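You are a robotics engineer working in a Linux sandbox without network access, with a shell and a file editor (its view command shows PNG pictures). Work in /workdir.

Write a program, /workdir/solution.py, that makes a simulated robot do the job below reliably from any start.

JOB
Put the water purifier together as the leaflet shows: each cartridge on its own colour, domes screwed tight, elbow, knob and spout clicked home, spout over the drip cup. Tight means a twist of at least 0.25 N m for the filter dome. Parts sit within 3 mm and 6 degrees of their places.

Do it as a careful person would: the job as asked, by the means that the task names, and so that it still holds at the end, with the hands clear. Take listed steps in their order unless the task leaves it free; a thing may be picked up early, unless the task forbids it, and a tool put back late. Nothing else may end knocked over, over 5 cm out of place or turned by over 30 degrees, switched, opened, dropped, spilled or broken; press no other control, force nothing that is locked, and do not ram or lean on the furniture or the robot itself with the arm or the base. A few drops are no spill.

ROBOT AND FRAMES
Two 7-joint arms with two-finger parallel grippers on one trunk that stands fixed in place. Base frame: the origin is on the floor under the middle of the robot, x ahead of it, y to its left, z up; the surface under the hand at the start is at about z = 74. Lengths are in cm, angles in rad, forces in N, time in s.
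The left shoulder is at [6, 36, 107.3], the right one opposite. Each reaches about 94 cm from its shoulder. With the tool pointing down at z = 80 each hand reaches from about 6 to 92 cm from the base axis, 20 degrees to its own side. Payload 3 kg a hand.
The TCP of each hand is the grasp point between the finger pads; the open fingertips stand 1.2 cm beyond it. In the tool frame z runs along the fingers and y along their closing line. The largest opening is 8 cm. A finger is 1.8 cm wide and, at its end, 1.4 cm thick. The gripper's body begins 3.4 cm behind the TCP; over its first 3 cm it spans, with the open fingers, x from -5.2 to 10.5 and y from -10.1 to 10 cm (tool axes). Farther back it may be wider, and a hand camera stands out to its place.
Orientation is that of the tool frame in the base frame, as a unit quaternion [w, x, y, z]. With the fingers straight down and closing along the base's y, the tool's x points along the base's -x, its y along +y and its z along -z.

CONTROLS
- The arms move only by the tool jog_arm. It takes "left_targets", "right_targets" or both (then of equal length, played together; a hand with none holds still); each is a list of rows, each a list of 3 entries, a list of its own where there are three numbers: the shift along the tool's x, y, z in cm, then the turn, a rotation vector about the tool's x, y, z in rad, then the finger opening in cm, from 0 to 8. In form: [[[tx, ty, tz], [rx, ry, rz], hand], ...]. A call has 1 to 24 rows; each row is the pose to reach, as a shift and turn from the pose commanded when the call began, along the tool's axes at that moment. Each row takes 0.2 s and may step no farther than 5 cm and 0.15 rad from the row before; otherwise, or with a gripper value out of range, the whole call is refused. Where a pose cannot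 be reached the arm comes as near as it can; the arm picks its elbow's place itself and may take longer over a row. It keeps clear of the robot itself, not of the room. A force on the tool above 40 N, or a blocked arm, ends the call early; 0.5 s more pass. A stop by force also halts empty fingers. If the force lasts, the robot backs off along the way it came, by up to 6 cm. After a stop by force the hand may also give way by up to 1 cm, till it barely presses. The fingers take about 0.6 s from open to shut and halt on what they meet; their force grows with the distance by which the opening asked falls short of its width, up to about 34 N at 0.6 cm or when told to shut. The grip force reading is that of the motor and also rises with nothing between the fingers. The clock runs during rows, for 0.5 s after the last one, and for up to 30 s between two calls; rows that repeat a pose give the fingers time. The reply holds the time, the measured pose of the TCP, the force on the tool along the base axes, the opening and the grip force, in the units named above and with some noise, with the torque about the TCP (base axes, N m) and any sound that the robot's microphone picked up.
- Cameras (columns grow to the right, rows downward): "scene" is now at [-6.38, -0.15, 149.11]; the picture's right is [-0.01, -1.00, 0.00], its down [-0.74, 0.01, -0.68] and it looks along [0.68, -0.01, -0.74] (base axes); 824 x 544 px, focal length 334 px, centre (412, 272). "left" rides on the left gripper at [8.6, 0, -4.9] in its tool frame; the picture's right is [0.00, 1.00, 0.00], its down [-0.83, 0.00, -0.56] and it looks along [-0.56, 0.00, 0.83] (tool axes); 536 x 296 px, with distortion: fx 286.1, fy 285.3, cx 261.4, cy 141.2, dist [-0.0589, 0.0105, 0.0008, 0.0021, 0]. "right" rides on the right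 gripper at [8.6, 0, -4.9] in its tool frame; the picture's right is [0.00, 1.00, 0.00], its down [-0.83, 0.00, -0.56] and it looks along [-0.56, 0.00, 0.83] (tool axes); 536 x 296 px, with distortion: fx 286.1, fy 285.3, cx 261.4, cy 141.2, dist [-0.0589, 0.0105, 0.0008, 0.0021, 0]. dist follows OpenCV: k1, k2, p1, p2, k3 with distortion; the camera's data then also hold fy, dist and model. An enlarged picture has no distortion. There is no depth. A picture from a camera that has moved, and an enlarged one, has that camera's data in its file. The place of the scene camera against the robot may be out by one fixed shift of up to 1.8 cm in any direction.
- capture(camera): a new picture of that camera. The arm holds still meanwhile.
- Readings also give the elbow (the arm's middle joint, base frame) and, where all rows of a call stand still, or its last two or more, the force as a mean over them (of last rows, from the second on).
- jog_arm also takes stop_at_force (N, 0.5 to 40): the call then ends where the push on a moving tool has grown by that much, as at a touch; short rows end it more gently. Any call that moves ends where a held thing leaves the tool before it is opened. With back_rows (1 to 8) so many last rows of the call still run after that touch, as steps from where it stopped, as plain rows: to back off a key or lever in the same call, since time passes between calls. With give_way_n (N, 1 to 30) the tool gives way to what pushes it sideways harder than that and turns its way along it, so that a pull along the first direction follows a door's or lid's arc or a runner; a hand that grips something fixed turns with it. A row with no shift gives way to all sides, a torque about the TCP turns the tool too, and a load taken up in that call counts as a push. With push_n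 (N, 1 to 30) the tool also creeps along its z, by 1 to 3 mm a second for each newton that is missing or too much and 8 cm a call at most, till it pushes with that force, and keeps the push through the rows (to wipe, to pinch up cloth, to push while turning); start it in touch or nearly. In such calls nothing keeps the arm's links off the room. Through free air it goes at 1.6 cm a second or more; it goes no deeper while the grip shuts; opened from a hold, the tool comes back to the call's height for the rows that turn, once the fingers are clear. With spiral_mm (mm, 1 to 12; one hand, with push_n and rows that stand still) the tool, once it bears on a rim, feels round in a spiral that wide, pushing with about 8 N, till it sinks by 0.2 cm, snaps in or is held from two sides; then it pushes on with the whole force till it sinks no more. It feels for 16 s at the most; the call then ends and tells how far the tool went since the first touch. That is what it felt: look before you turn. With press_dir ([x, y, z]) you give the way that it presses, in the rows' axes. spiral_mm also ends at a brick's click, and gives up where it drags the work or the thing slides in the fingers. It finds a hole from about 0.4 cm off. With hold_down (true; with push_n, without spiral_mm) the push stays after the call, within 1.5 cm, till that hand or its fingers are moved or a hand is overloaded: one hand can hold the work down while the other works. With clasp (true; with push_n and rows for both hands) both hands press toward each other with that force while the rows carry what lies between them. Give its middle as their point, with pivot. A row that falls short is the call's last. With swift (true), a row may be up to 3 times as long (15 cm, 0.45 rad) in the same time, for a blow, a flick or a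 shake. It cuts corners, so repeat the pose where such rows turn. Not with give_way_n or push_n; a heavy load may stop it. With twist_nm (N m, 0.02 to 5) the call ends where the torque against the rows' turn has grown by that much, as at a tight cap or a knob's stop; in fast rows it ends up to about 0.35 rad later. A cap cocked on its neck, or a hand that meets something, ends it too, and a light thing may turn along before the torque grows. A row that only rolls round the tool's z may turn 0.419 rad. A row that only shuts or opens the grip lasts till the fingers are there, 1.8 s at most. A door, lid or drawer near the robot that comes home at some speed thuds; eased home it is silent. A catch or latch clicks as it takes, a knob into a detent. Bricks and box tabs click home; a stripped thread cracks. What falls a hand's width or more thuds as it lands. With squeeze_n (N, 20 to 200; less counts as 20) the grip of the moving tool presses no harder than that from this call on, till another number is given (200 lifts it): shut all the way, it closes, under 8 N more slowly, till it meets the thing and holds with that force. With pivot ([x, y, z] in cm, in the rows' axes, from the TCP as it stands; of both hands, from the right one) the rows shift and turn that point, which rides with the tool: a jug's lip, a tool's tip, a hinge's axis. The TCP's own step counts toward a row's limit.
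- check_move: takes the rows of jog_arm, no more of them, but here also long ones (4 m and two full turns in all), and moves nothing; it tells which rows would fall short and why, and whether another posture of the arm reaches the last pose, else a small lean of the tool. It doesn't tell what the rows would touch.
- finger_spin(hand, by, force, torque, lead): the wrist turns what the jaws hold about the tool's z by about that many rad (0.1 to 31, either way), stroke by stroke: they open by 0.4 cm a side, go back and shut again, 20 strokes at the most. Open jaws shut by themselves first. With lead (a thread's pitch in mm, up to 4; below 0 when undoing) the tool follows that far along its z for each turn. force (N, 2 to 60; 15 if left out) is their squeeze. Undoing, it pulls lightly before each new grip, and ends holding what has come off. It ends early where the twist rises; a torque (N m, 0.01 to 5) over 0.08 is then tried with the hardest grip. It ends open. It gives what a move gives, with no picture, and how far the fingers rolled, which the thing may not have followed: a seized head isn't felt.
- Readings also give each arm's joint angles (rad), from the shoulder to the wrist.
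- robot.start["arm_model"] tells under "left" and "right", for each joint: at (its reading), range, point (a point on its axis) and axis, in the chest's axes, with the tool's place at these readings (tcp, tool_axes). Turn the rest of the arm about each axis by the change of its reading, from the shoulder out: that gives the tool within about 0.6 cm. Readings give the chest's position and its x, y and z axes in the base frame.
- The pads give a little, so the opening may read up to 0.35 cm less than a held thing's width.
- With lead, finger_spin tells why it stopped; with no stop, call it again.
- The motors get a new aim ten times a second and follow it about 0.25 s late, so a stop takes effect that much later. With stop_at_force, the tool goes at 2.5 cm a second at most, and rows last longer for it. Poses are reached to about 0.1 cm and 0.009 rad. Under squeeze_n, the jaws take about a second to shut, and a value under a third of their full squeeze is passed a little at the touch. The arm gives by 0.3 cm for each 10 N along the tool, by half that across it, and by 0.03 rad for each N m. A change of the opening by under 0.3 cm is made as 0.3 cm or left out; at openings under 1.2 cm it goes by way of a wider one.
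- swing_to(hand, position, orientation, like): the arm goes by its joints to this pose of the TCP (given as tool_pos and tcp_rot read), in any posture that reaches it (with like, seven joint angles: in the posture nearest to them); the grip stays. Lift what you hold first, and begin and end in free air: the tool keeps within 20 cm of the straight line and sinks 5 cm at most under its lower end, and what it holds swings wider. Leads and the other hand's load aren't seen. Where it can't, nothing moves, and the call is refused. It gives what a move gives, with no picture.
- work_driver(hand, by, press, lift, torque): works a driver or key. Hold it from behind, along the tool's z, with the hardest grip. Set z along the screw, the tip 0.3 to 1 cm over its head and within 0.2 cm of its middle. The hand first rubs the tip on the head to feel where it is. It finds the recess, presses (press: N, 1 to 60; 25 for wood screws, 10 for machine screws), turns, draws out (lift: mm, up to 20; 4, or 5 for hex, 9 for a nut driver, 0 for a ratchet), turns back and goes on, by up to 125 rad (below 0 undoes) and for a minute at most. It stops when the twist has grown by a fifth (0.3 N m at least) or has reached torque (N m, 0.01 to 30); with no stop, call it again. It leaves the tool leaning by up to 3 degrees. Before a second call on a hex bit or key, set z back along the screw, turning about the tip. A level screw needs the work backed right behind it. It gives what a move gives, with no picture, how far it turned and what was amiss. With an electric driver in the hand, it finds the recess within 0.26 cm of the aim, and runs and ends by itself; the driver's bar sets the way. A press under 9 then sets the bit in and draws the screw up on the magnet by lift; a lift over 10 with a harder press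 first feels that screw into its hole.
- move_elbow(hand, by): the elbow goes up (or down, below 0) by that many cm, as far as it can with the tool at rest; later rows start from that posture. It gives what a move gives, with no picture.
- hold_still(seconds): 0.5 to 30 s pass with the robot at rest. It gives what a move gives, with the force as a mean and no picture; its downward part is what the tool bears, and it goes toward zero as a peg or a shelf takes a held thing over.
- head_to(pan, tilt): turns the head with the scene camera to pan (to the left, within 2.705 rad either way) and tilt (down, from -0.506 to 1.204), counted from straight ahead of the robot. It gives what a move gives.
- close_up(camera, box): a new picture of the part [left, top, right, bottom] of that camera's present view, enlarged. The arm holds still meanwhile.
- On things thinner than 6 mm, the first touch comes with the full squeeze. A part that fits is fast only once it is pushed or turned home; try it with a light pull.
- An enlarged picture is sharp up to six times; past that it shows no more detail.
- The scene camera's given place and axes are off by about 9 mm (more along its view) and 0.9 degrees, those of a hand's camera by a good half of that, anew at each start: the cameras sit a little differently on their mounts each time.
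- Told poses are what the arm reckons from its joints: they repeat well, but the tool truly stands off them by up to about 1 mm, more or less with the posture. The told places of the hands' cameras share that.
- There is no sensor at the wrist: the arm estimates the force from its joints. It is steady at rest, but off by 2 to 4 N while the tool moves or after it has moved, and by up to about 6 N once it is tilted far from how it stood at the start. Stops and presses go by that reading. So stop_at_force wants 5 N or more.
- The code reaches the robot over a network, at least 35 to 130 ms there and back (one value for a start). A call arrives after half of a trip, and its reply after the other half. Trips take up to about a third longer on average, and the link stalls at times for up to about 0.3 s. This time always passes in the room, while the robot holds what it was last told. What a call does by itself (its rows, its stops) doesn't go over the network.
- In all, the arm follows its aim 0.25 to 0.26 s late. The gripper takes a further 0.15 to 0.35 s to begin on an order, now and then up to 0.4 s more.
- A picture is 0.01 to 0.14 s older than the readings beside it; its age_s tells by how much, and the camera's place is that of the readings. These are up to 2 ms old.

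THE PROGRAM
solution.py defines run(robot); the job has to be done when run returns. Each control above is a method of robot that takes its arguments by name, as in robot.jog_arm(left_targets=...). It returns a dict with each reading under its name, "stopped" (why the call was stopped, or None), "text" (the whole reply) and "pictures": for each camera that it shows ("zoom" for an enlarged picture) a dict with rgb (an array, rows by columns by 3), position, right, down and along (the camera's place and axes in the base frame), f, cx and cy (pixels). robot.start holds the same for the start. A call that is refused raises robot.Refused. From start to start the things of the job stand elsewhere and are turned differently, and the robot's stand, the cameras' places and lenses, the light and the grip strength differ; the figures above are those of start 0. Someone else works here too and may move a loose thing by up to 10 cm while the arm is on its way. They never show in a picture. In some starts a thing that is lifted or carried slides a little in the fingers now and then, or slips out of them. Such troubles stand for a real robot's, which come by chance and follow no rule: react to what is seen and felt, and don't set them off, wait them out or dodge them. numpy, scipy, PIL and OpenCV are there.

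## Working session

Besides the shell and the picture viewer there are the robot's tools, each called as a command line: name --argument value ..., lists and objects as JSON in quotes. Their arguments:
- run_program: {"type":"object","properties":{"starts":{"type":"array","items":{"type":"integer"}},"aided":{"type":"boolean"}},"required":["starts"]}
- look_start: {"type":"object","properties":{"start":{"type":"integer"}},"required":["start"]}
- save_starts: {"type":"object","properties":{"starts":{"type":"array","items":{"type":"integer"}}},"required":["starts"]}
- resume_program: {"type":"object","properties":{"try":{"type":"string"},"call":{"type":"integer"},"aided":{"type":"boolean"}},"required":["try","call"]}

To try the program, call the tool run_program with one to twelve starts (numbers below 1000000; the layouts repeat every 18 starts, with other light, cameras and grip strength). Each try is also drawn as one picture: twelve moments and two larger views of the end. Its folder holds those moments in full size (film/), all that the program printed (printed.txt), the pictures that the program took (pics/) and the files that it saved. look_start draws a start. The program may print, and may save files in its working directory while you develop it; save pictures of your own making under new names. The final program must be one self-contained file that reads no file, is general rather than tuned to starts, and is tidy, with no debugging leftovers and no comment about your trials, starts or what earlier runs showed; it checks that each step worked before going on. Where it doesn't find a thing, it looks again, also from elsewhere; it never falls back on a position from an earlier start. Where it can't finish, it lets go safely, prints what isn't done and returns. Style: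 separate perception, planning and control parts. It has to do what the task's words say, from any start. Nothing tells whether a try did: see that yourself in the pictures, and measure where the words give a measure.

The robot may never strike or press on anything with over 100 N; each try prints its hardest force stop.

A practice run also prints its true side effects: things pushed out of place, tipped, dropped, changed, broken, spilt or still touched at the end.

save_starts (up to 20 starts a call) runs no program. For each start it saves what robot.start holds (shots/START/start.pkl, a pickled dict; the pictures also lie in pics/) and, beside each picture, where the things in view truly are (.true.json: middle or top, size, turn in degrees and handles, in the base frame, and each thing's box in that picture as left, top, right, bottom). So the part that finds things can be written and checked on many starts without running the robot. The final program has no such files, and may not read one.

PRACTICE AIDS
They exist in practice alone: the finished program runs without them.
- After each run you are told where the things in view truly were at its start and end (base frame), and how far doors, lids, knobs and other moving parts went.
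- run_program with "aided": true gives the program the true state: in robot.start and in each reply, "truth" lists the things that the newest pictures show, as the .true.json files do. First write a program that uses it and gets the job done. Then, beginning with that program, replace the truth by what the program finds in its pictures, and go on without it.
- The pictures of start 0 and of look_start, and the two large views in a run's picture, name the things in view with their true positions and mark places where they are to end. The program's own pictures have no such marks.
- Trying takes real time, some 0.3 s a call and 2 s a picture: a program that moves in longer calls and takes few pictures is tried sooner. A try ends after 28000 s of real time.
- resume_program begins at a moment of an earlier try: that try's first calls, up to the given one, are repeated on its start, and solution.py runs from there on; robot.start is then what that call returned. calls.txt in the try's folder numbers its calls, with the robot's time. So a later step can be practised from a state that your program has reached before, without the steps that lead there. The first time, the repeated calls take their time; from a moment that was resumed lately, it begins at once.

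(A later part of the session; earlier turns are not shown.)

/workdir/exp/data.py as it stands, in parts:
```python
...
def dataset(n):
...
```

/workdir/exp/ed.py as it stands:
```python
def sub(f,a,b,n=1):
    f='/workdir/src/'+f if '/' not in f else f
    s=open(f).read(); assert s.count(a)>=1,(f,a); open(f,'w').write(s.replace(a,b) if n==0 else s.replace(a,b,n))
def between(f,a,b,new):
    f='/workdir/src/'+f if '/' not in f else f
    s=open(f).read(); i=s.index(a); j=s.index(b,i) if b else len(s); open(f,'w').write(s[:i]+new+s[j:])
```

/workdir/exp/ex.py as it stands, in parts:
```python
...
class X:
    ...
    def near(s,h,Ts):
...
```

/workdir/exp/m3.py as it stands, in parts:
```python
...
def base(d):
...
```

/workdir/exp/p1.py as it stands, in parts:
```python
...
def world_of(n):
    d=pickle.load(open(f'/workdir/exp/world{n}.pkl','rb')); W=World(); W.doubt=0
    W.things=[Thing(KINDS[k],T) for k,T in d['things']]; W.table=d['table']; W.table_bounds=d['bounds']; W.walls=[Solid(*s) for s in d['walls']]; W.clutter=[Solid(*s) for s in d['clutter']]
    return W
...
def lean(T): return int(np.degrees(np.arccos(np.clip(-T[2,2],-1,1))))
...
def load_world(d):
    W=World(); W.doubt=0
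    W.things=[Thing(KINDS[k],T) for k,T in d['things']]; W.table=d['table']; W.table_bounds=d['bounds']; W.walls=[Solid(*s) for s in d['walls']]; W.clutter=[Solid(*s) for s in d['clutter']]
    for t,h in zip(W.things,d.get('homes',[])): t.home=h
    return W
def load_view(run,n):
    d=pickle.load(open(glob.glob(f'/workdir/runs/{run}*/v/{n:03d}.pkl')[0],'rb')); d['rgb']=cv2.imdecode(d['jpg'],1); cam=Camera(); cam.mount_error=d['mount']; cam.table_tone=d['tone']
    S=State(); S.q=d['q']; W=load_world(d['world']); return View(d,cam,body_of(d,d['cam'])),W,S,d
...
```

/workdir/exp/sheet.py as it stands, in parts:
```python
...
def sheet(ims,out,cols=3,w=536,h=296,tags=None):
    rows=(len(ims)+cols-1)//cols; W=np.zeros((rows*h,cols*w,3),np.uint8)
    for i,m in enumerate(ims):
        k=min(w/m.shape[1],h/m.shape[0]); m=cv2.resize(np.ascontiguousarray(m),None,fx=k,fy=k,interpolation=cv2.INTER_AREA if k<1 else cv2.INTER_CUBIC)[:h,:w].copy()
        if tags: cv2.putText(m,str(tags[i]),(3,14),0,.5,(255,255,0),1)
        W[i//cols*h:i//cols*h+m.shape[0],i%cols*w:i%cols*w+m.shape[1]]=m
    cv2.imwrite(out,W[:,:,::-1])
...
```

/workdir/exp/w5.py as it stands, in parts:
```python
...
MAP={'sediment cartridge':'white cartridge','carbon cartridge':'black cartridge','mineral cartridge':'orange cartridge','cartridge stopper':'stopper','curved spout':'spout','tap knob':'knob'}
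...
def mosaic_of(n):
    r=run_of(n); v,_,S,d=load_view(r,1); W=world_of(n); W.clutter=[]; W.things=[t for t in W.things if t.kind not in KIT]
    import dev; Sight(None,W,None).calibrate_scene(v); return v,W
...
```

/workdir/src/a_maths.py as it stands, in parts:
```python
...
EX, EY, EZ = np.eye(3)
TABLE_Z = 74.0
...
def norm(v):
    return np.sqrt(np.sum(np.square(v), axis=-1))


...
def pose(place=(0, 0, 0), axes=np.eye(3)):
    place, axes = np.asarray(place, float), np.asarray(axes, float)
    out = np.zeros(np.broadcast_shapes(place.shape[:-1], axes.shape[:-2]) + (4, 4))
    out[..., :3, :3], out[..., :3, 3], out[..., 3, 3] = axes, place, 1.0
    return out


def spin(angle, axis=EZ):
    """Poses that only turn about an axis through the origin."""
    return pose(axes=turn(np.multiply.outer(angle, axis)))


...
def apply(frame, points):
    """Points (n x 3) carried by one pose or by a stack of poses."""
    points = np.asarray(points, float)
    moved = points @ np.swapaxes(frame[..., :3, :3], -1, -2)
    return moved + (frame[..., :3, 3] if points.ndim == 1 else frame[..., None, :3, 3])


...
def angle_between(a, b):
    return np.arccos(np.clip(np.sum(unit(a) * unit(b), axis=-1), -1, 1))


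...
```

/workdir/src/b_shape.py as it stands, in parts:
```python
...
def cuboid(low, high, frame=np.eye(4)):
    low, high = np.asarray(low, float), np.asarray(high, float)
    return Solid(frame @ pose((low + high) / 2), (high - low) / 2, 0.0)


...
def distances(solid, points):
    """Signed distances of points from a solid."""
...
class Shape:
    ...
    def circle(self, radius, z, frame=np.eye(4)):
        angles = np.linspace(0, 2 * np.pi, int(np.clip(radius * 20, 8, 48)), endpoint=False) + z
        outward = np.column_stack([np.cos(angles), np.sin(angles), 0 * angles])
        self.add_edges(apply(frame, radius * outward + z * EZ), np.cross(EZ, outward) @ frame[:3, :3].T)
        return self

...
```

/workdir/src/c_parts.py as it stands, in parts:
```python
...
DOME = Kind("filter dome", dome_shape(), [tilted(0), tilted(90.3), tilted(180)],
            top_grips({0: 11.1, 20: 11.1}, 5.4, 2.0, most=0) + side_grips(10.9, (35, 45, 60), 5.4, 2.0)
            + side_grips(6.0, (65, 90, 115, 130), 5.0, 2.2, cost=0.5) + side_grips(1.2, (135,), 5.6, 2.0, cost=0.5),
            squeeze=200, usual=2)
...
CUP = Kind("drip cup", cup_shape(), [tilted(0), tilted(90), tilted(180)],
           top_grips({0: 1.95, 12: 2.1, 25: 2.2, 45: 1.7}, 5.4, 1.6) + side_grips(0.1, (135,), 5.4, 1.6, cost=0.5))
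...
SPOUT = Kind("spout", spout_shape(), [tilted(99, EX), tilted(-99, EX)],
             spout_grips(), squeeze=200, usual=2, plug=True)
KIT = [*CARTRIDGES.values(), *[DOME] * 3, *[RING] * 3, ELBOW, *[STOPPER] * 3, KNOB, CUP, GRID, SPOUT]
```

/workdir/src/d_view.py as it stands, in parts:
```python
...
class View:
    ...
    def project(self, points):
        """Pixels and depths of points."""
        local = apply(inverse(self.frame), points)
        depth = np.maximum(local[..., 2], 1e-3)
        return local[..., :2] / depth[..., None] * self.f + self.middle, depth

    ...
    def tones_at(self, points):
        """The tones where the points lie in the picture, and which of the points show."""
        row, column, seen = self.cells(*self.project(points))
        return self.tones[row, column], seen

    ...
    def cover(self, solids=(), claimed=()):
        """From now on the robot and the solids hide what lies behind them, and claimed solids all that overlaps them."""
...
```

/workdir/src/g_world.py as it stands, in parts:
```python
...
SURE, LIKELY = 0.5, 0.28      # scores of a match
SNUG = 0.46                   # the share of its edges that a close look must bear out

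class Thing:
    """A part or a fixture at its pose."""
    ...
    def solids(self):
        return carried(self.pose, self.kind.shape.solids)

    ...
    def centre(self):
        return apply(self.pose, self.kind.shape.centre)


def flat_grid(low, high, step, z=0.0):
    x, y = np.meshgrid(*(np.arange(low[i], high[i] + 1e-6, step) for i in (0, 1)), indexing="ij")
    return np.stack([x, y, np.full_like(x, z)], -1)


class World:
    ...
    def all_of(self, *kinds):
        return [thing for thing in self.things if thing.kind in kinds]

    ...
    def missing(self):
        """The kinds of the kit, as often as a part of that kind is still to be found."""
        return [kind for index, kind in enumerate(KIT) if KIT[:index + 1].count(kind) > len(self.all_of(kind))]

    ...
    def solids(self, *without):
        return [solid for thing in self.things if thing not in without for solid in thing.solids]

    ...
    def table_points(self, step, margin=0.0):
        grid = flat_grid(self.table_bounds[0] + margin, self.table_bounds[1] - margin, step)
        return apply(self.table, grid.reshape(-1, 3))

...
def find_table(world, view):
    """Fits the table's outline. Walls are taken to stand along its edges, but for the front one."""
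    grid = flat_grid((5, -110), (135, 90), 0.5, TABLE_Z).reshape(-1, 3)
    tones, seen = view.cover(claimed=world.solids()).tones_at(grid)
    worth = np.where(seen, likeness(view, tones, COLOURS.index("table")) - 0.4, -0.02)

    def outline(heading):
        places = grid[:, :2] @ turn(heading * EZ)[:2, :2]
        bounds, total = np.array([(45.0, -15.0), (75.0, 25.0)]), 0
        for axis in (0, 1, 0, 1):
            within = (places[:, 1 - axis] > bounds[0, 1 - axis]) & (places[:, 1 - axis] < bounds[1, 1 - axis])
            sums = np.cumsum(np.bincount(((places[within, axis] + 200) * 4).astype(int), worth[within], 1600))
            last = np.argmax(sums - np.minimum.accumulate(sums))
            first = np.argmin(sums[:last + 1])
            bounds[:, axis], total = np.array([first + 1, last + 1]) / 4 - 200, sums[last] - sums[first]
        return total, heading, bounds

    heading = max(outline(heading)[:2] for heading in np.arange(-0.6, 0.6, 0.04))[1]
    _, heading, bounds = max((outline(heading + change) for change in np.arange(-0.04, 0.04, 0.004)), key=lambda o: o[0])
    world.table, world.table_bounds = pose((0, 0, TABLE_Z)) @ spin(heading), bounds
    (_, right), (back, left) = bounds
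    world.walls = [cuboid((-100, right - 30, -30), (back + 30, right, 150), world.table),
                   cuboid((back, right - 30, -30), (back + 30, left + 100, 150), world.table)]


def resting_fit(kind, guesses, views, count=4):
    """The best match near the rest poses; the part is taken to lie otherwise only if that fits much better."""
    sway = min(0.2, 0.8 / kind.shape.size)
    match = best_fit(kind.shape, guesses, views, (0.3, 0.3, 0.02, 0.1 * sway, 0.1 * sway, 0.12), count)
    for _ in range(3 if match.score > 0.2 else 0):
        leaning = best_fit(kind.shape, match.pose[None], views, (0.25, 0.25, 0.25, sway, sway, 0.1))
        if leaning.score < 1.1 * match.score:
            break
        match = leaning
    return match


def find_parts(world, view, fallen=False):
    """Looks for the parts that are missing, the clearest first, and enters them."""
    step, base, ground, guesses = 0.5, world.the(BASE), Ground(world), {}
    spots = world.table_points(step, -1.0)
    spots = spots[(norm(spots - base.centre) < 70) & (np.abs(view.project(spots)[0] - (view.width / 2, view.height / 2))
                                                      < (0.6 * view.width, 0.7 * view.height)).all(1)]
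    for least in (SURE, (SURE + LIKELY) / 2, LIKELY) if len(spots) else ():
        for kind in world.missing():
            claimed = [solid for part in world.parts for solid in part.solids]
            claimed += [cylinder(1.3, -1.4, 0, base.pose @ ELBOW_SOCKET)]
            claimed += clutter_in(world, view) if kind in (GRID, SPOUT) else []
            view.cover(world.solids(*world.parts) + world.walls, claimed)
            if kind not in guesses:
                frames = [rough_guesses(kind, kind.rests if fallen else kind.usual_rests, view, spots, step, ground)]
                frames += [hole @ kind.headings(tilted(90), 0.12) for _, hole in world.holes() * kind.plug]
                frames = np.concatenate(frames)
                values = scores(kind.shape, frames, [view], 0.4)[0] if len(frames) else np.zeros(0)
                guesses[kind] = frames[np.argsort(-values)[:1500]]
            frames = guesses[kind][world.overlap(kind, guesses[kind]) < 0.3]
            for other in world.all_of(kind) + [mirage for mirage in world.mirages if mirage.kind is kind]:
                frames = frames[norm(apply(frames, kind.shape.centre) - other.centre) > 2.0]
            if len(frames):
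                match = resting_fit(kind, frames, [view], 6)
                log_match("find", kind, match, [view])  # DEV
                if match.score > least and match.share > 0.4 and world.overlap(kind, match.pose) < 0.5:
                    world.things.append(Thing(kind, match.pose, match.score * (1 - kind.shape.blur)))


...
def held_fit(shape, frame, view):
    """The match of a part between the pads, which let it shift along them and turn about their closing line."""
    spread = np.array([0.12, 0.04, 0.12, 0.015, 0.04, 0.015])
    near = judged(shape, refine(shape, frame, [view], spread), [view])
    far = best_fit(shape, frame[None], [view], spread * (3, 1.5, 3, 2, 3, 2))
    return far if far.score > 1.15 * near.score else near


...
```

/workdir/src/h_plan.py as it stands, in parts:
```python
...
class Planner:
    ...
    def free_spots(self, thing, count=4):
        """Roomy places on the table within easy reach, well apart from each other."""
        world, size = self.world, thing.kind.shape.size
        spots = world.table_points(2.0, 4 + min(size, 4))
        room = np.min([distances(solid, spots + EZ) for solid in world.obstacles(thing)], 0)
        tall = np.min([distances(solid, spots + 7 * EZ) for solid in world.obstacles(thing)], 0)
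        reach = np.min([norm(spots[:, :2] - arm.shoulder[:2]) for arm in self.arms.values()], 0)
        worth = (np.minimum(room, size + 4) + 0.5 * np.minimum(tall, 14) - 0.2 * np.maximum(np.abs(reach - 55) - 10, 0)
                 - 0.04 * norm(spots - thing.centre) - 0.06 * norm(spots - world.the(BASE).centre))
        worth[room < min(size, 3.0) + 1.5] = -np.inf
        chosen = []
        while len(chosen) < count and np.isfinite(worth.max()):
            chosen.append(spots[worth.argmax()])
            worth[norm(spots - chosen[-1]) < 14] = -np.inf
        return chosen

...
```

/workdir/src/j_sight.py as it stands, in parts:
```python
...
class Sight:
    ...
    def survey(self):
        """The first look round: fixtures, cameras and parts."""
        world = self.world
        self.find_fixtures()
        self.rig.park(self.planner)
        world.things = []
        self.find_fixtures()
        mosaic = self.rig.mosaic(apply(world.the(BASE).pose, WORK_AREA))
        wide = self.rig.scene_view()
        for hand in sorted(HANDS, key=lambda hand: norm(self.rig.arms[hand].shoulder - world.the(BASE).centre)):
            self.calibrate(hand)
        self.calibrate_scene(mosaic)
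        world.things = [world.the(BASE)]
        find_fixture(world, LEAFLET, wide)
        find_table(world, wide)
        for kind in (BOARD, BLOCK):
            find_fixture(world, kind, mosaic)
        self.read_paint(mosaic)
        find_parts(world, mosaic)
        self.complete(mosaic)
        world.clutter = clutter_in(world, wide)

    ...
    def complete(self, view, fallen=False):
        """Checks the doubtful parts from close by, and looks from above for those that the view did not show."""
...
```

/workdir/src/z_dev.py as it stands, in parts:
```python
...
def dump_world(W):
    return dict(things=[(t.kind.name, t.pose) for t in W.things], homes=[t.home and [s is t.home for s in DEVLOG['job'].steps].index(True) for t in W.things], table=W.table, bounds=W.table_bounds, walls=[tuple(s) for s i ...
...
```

View /workdir/pics/s.png

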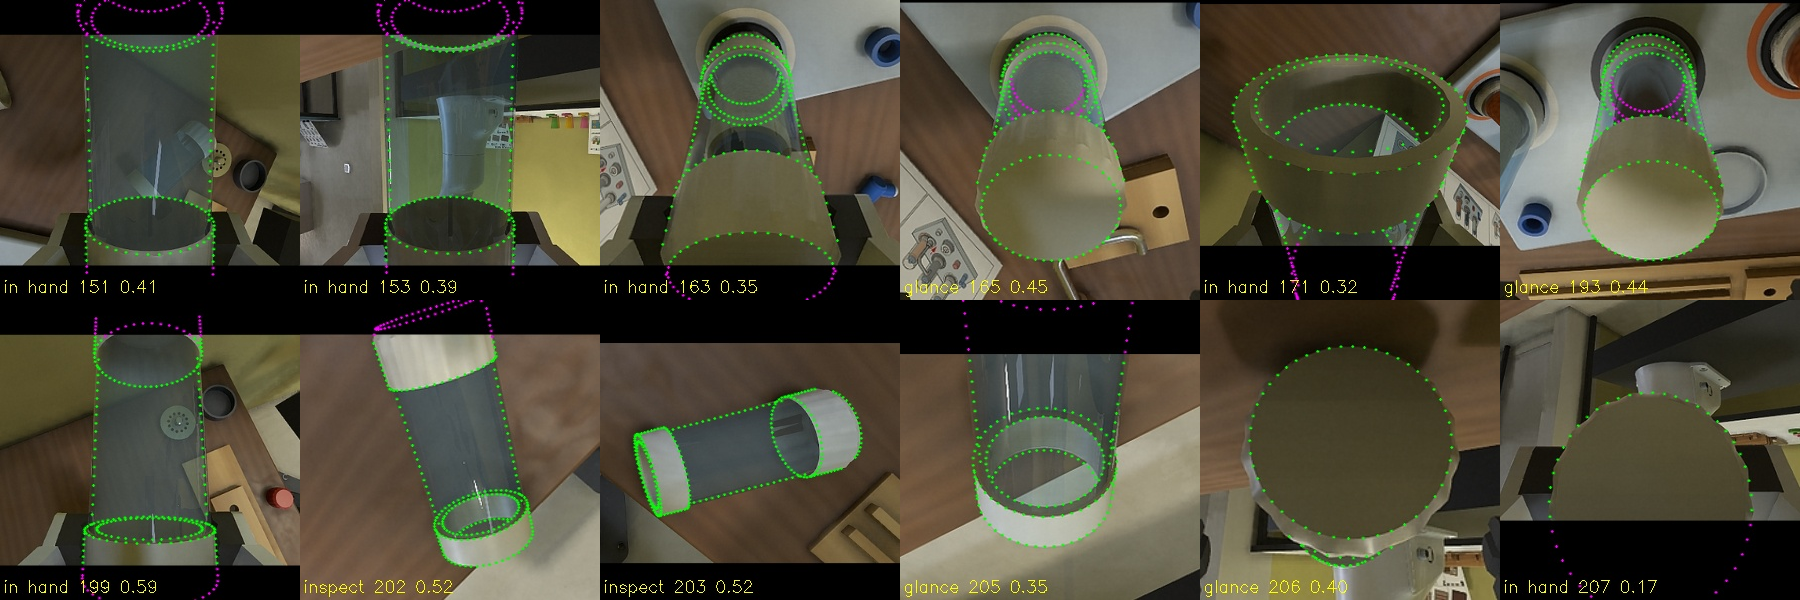

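```bash
cd /workdir/exp && python3 - <<'EOF'
from ed import *
sub('g_world.py','return far if far.score > 1.15 * near.score else near','return far if far.score > max(1.15 * near.score, LIKELY) else near')
sub('h_plan.py','spots = world.table_points(2.0, 4 + min(size, 4))','spots = world.table_points(2.0, 5 + size)')
EOF
cat main_wall.py | head -30; cat > wl.py <<'EOF'
from p1 import *
ims=[]
for r,n in (('021_start36',None),('021_start48',None)):
    for f in sorted(glob.glob(f'/workdir/runs/{r}/v/*.pkl'))[:3]:
        v,W,S,d=load_view(r,int(f[-7:-4])); ims.append(v.rgb)
sheet(ims,'/workdir/pics/s.png',3,536,296); print(len(ims))
EOF
python3 wl.py
```

```text
def run(robot):
    rig, world = Rig(robot), World(); DEVLOG['world'] = world
    planner = Planner(world, rig); sight = Sight(rig, world, planner)
    n = int(os.getcwd().split('start')[-1]); restore(rig, world, {36: '017_start36', 44: '018_start44', 48: '018_start48'}[n])
    T = world.table; (front, right), (back, left) = world.table_bounds; out = []
    try:
        rig.park(planner)
        for x in (front + 4, front + 25, front + 45):
            P = apply(T, np.array([(x + dx, right + dy, 0) for dx in (-6, 0, 6) for dy in (-3, 0, 4)]))
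            h = sight.go_and_look(P, 25, ['right']); rig.hand_view(h, P, 4)
        rig.set_fingers('right', 0.0)
        for x, z in ((front + 5, 26), (front + 35, 26), (front + 20, 45)):
            tools = T @ pose((x, right + 5, z)) @ spin(np.radians([45, 55]), -EX) @ spin(np.array([np.pi / 2, -np.pi / 2]))[:, None] @ DOWN
            tools = tools.reshape(-1, 4, 4); q, ok = rig.arms['right'].postures_for(tools)
            q = q[ok]; q = q[(planner.air_gap('right', q) > 0) & (rig.arms['right'].freedom(q) > .2)]
            if not len(q): print('no posture', x, z); continue
            rig.travel(planner, 'right', q[effort(q, EASY_POSTURE).argmin()])
            t0 = rig.tool('right'); rig.lead('right', [pose(T[:3, :3] @ (0, -16, 0)) @ t0], .35, stop_at_force=7)
            t1 = rig.tool('right'); tip = apply(t1, np.array([(a, b, 1.2) for a in (-.9, .9) for b in (-1.4, 1.4)])); tip = tip[apply(inverse(T), tip)[:, 1].argmin()]
            print('tip', tip.round(2), 'beyond est. edge', round(right - apply(inverse(T), tip)[1], 2), rig.readings['stopped'], rig.readings['right_ft_force'])
            rig.lead('right', [t0], 2)
    except Exception as e:
        import traceback; say(traceback.format_exc()); print('EXC', repr(e))
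6
```

View /workdir/pics/s.png

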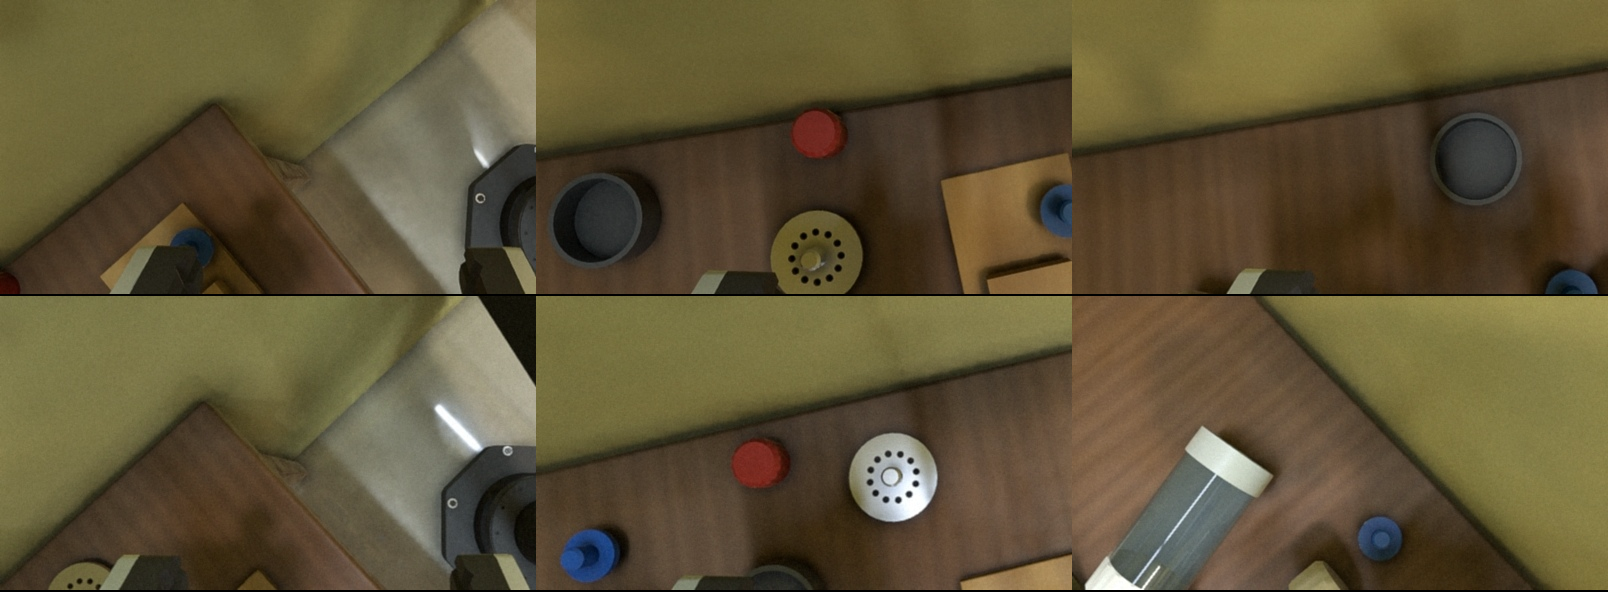

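```bash
cd /workdir; cat runs/021_start*/printed.txt
```

```text
tip [ 52.56 -50.83 100.08] beyond est. edge 0.67 stopped in row 14 (right hand): the force on the tool changed by as much as was asked; the commanded pose now lies on the row's line, as far along as the tool got [-0.1, -2.0, 2.6]
tip [ 84.88 -45.43 100.19] beyond est. edge 1.14 stopped in row 16 (right hand): the force on the tool changed by as much as was asked; the commanded pose now lies on the row's line, as far along as the tool got [-1.1, -2.2, 0.6]
tip [ 67.37 -48.37 119.08] beyond est. edge 0.9 stopped in row 16 (right hand): the force on the tool changed by as much as was asked; the commanded pose now lies on the row's line, as far along as the tool got [0.5, -2.6, 2.3]
tip [ 49.33 -48.47 100.01] beyond est. edge 0.91 stopped in row 15 (right hand): the force on the tool changed by as much as was asked; the commanded pose now lies on the row's line, as far along as the tool got [-1.1, -0.3, -1.0]
tip [ 78.6  -41.48 100.07] beyond est. edge 0.96 stopped in row 15 (right hand): the force on the tool changed by as much as was asked; the commanded pose now lies on the row's line, as far along as the tool got [-0.6, 1.6, -1.0]
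tip [ 63.97 -44.96 118.95] beyond est. edge 0.92 stopped in row 16 (right hand): the force on the tool changed by as much as was asked; the commanded pose now lies on the row's line, as far along as the tool got [0.0, -0.9, -2.0]
```

```bash
cd /workdir/exp && export OMP_NUM_THREADS=1 OPENBLAS_NUM_THREADS=1 && python3 - <<'EOF'
from ed import *
sub('g_world.py','''    world.table, world.table_bounds = pose((0, 0, TABLE_Z)) @ spin(heading), bounds
    (_, right), (back, left) = bounds
    world.walls = [cuboid((-100, right - 30, -30), (back + 30, right, 150), world.table),
                   cuboid((back, right - 30, -30), (back + 30, left + 100, 150), world.table)]
''','''    world.table, world.table_bounds = pose((0, 0, TABLE_Z)) @ spin(heading), bounds
    (_, right), (back, left) = bounds
    world.walls = [cuboid((-100, right - 30, -30), (back + 30, right, 150), world.table),
                   cuboid((back, right - 30, -30), (back + 30, left + 100, 150), world.table)]


def fit_wall(world, views):
    """Puts the side wall exactly on the line where the table's hue ends."""
    (front, right), (back, _) = world.table_bounds
    grid = flat_grid((front + 2, right - 3), (back - 5, right + 2), 0.05)[::8]
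    steps = 0
    for view in views:
        tones, seen = view.cover(claimed=world.solids()).tones_at(apply(world.table, grid))
        hues = cv2.blur(tones[..., 1:] * (1, 4), (3, 5))
        change = norm(np.roll(hues, 3, 1) - np.roll(hues, -3, 1))
        steps = steps + np.minimum(change, 0.4) * cv2.erode(seen.astype(np.uint8), np.ones((5, 9), np.uint8))
    ends = np.array(list(itertools.product(range(5, grid.shape[1] - 5), repeat=2)))
    lines = np.round(np.linspace(*ends.T, len(grid))).astype(int)
    first, last = ends[np.take_along_axis(steps, lines, 1).sum(0).argmax()]
    along = grid[-1, last] - grid[0, first]
    seam = world.table @ pose(grid[0, first]) @ spin(np.arctan2(along[1], along[0]))
    world.walls[0] = cuboid((-150, -30, -30), (150, 0, 150), seam)
''')
EOF
cat > wl.py <<'EOF'
from w5 import *
T={0:[(52.56,-50.83,100),(84.88,-45.43,100),(67.37,-48.37,119)],12:[(49.33,-48.47,100),(78.6,-41.48,100),(63.97,-44.96,119)]}
for n in range(18):
    v,W=mosaic_of(n); W=world_of(n); old=W.walls[0]; fit_wall(W,[v]); s=''
    P=apply(W.table,np.array([(W.table_bounds[0,0]+x,W.table_bounds[0,1],5) for x in (5,45)]))
    s+='shift %s'%distances(W.walls[0],P).round(2)
    if n in T:
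        s+=' touch %s'%distances(W.walls[0],np.array(T[n])).round(2)
        fit_wall(W,[load_view('021_start%d'%(n+36),k)[0] for k in (1,2,3)]); s+=' hand %s'%distances(W.walls[0],np.array(T[n])).round(2)
        fit_wall(W,[v])
    near=min((distances(W.walls[0],apply(t.pose,t.kind.shape.hull)).min(),t.kind.name) for t in W.parts)
    print(n,s,'nearest %.2f %s'%near,flush=True)
EOF
python3 wl.py
```

```text
0 shift [0.28 0.73] touch [-0.4  -0.51 -0.46] hand [-0.54 -0.44 -0.51] nearest -0.19 knob
1 shift [1.32 0.9 ] nearest 1.68 filter dome
2 shift [0.08 0.54] nearest -0.34 filter dome
3 shift [0.2  0.81] nearest 0.34 filter dome
4 shift [0.55 0.48] nearest 0.51 filter dome
5 shift [0.42 0.64] nearest 1.21 filter dome
6 shift [0.28 0.7 ] nearest 2.70 drip grid
7 shift [0.18 0.53] nearest 3.91 drip cup
8 shift [0.37 0.59] nearest -0.29 filter dome
9 shift [0.03 0.41] nearest 3.04 stopper
10 shift [0.23 0.58] nearest 0.13 filter dome
11 shift [0.42 0.75] nearest 4.76 drip cup
12 shift [0.37 0.7 ] touch [-0.53 -0.33 -0.41] hand [-0.5  -0.47 -0.47] nearest 1.24 knob
13 shift [0.95 0.88] nearest 2.03 drip cup
14 shift [0.19 0.7 ] nearest 2.70 filter dome
15 shift [0.22 0.51] nearest 0.03 filter dome
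16 shift [0.22 0.44] nearest 1.69 drip grid
17 shift [0.18 0.6 ] nearest 0.91 filter dome
```

```bash
cd /workdir/exp && export OMP_NUM_THREADS=1 OPENBLAS_NUM_THREADS=1 && python3 - <<'EOF'
from ed import *
sub('g_world.py','world.walls[0] = cuboid((-150, -30, -30), (150, 0, 150), seam)','world.walls[0] = cuboid((-150, -30, -30), (150, -SEAM, 150), seam)')
sub('g_world.py','''SNUG = 0.46 ''','''SEAM = 0.3                    # width of the dark seam between the table and the wall
SNUG = 0.46 ''')
EOF
cat > wl.py <<'EOF'
from w5 import *
ims=[]
for n in (1,13,9):
    v,W=mosaic_of(n); W=world_of(n); fit_wall(W,[v]); F=W.walls[0].frame; h=W.walls[0].half
    P=apply(F,np.array([(x,h[1],-60) for x in np.arange(0,60,3.)])); uv=v.project(P)[0]; m=np.clip(v.rgb*1.8,0,255).astype(np.uint8)
    for u in uv: cv2.circle(m,tuple(u.astype(int)),2,(255,0,255),-1)
    c=uv[6].astype(int); x0=max(0,c[0]-300); y0=max(0,c[1]-330); ims.append(m[y0:y0+600,x0:x0+500])
sheet(ims,'/workdir/pics/s.png',3,500,600)
EOF
python3 wl.py
```

```text
(no output)
```

View /workdir/pics/s.png

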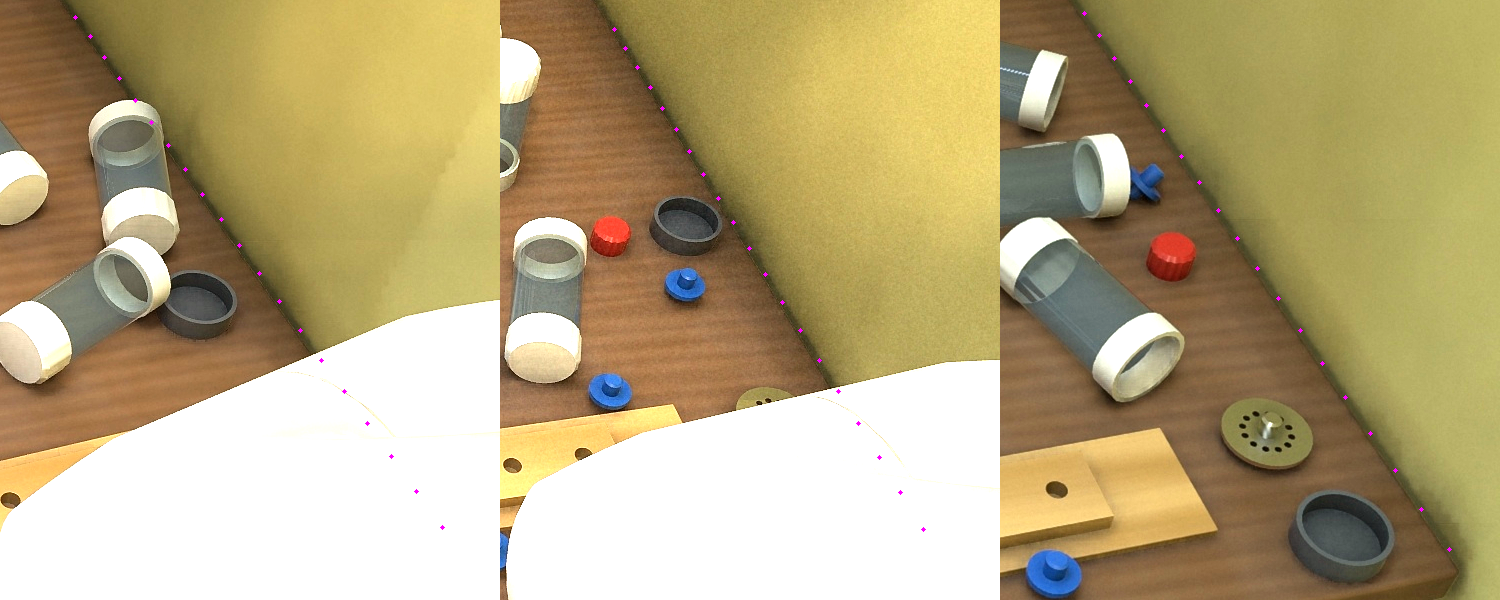

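```bash
cd /workdir/exp && export OMP_NUM_THREADS=1 OPENBLAS_NUM_THREADS=1 && python3 - <<'EOF'
from ed import *
sub('j_sight.py','''        find_parts(world, mosaic)
        self.complete(mosaic)''','''        find_parts(world, mosaic)
        fit_wall(world, mosaic)
        self.complete(mosaic)''')
between('g_world.py','def fit_wall(','    ends = np.array(list(itertools.product(range(5','''def fit_wall(world, view):
    """Puts the side wall exactly on the line where the table's hue ends."""
    (front, right), (back, _) = world.table_bounds
    grid = flat_grid((front + 2, right - 3), (back - 5, right + 2), 0.05)[::8]
    tones, seen = view.cover(claimed=world.solids()).tones_at(apply(world.table, grid))
    hues = cv2.blur(tones[..., 1:] * (1, 4), (3, 5))
    steps = np.minimum(norm(np.roll(hues, 3, 1) - np.roll(hues, -3, 1)), 0.4)
    steps *= cv2.erode(seen.astype(np.uint8), np.ones((5, 9), np.uint8))
''')
sub('g_world.py','''    for least in (SURE, (SURE + LIKELY) / 2, LIKELY) if len(spots) else ():''','''    spots = spots[fallen | (distances(base.solids[0], spots + EZ) > 0.5)]
    for least in (SURE, (SURE + LIKELY) / 2, LIKELY) if len(spots) else ():''')
EOF
mkdir -p old && cp world*.pkl old/ && cat > w6.py <<'EOF'
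"rebuilds exp/world{n}.pkl"
from w5 import *
for n in eval(sys.argv[1]):
    old=load_world(pickle.load(open(f'old/world{n}.pkl','rb'))); v,W=mosaic_of(n); find_parts(W,v); fit_wall(W,v); W.clutter=old.clutter; tr=dataset(n)[3]; out=[]
    def err(x):
        c=[t for t in tr if MAP.get(t['name'],t['name'])==x.kind.name]; return min([norm((np.array(t['centre'])-x.centre)[:2]) for t in c]+[99]),len(c)>=KIT.count(x.kind)
    for x in W.parts:
        e,full=err(x)
        o=[y for y in old.all_of(x.kind) if norm(y.centre-x.centre)<1.2 and angle_between(y.pose[:3,2],x.pose[:3,2])<.4]
        if o: x.pose=o[0].pose
        elif e>1.5 and full and x.kind is not SPOUT: W.things.remove(x); out.append('-%s%.2f'%(x.kind.name[-6:],x.score))
        elif e>1.5: out.append('?%s%.2f %s'%(x.kind.name[-6:],x.score,x.centre.round()))
    for y in old.parts:
        if y.kind in W.missing() and all(norm(y.centre-x.centre)>2 for x in W.parts) and y.centre[2]<77.2+4*(y.kind is DOME) and (err(y)[0]<1.5 or not err(y)[1]):
            W.things.append(y); out.append('+'+y.kind.name[-6:])
    for y in W.all_of(CUP):
        if y.pose[2,2]<0: y.pose=pose((*y.centre[:2],74)); out.append('flip')
    for k in W.missing():
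        for t in tr:
            if MAP.get(t['name'],t['name'])==k.name and k in W.missing() and all(norm((np.array(t['centre'])-x.centre)[:2])>1.5 for x in W.all_of(k)):
                r=min(k.rests,key=lambda r:abs(180-lean(r)-t['tilt'])); W.things.append(Thing(k,pose((*t['centre'][:2],74))@r)); out.append('T%s%d'%(k.name[-6:],t['tilt']))
    print(n,out,'miss',[k.name for k in W.missing()],flush=True); pickle.dump(dump_world(W),open(f'world{n}.pkl','wb'))
EOF
(python3 w6.py "range(0,18,2)" > /tmp/a.txt 2>&1 &); python3 w6.py "range(1,18,2)" > /tmp/b.txt 2>&1; sleep 15; cat /tmp/a.txt /tmp/b.txt | sort -n
```

```text
0 ['Ttopper0'] miss []
1 ['Tip cup0'] miss ['stopper', 'drip grid']
2 ['-p grid0.29', '+p grid'] miss []
3 [] miss []
4 [] miss []
5 [] miss []
6 [] miss []
7 ['?spout0.41 [71.  7. 75.]'] miss []
8 [] miss []
9 [] miss []
10 [] miss []
11 ['?spout0.49 [77.  5. 81.]'] miss []
12 [] miss []
13 ['+topper', 'Ttopper0', 'Tp grid0'] miss []
14 [] miss []
15 ['+p grid', '+topper'] miss ['stopper']
16 [] miss []
17 ['?spout0.41 [69.  8. 76.]'] miss []
```

```bash
cd /workdir; ls; wc -l src/*; ls exp; ls runs | tail -5
```

```text
build.py
exp
pics
runs
shots
solution.py
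src
start0
survey.py
    96 src/a_maths.py
   215 src/b_shape.py
   231 src/c_parts.py
   177 src/d_view.py
   193 src/e_fit.py
   138 src/f_arm.py
   313 src/g_world.py
   348 src/h_plan.py
   200 src/i_rig.py
   244 src/j_sight.py
   153 src/k_skills.py
    97 src/l_job.py
    61 src/z_dev.py
  2466 total
__pycache__
all6.sh
b_shape_old.py
data.py
dev.py
ed.py
ex.py
fix.pkl
g1.py
kin.py
lg.sh
m1.py
m2.pkl
m2.py
m3.py
m4.py
m5.py
m6.py
m7.py
m8.py
m9.py
main_drag.py
main_settle.py
main_survey.py
main_wall.py
map.py
meas.py
ms.py
old
p1.py
p2.py
sheet.py
tones.pkl
top.py
v1.py
v2.py
v3.py
v4.py
v5.py
v6.py
v7.py
v8.py
v9.py
w1.py
w2.py
w3.py
w4.py
w5.py
w6.py
wl.py
world0.pkl
world1.pkl
world10.pkl
world11.pkl
world12.pkl
world13.pkl
world14.pkl
world15.pkl
world16.pkl
world17.pkl
world2.pkl
world3.pkl
world4.pkl
world5.pkl
world6.pkl
world7.pkl
world8.pkl
world9.pkl
024_start43
025_start42
025_start50
026_start42
026_start50
```

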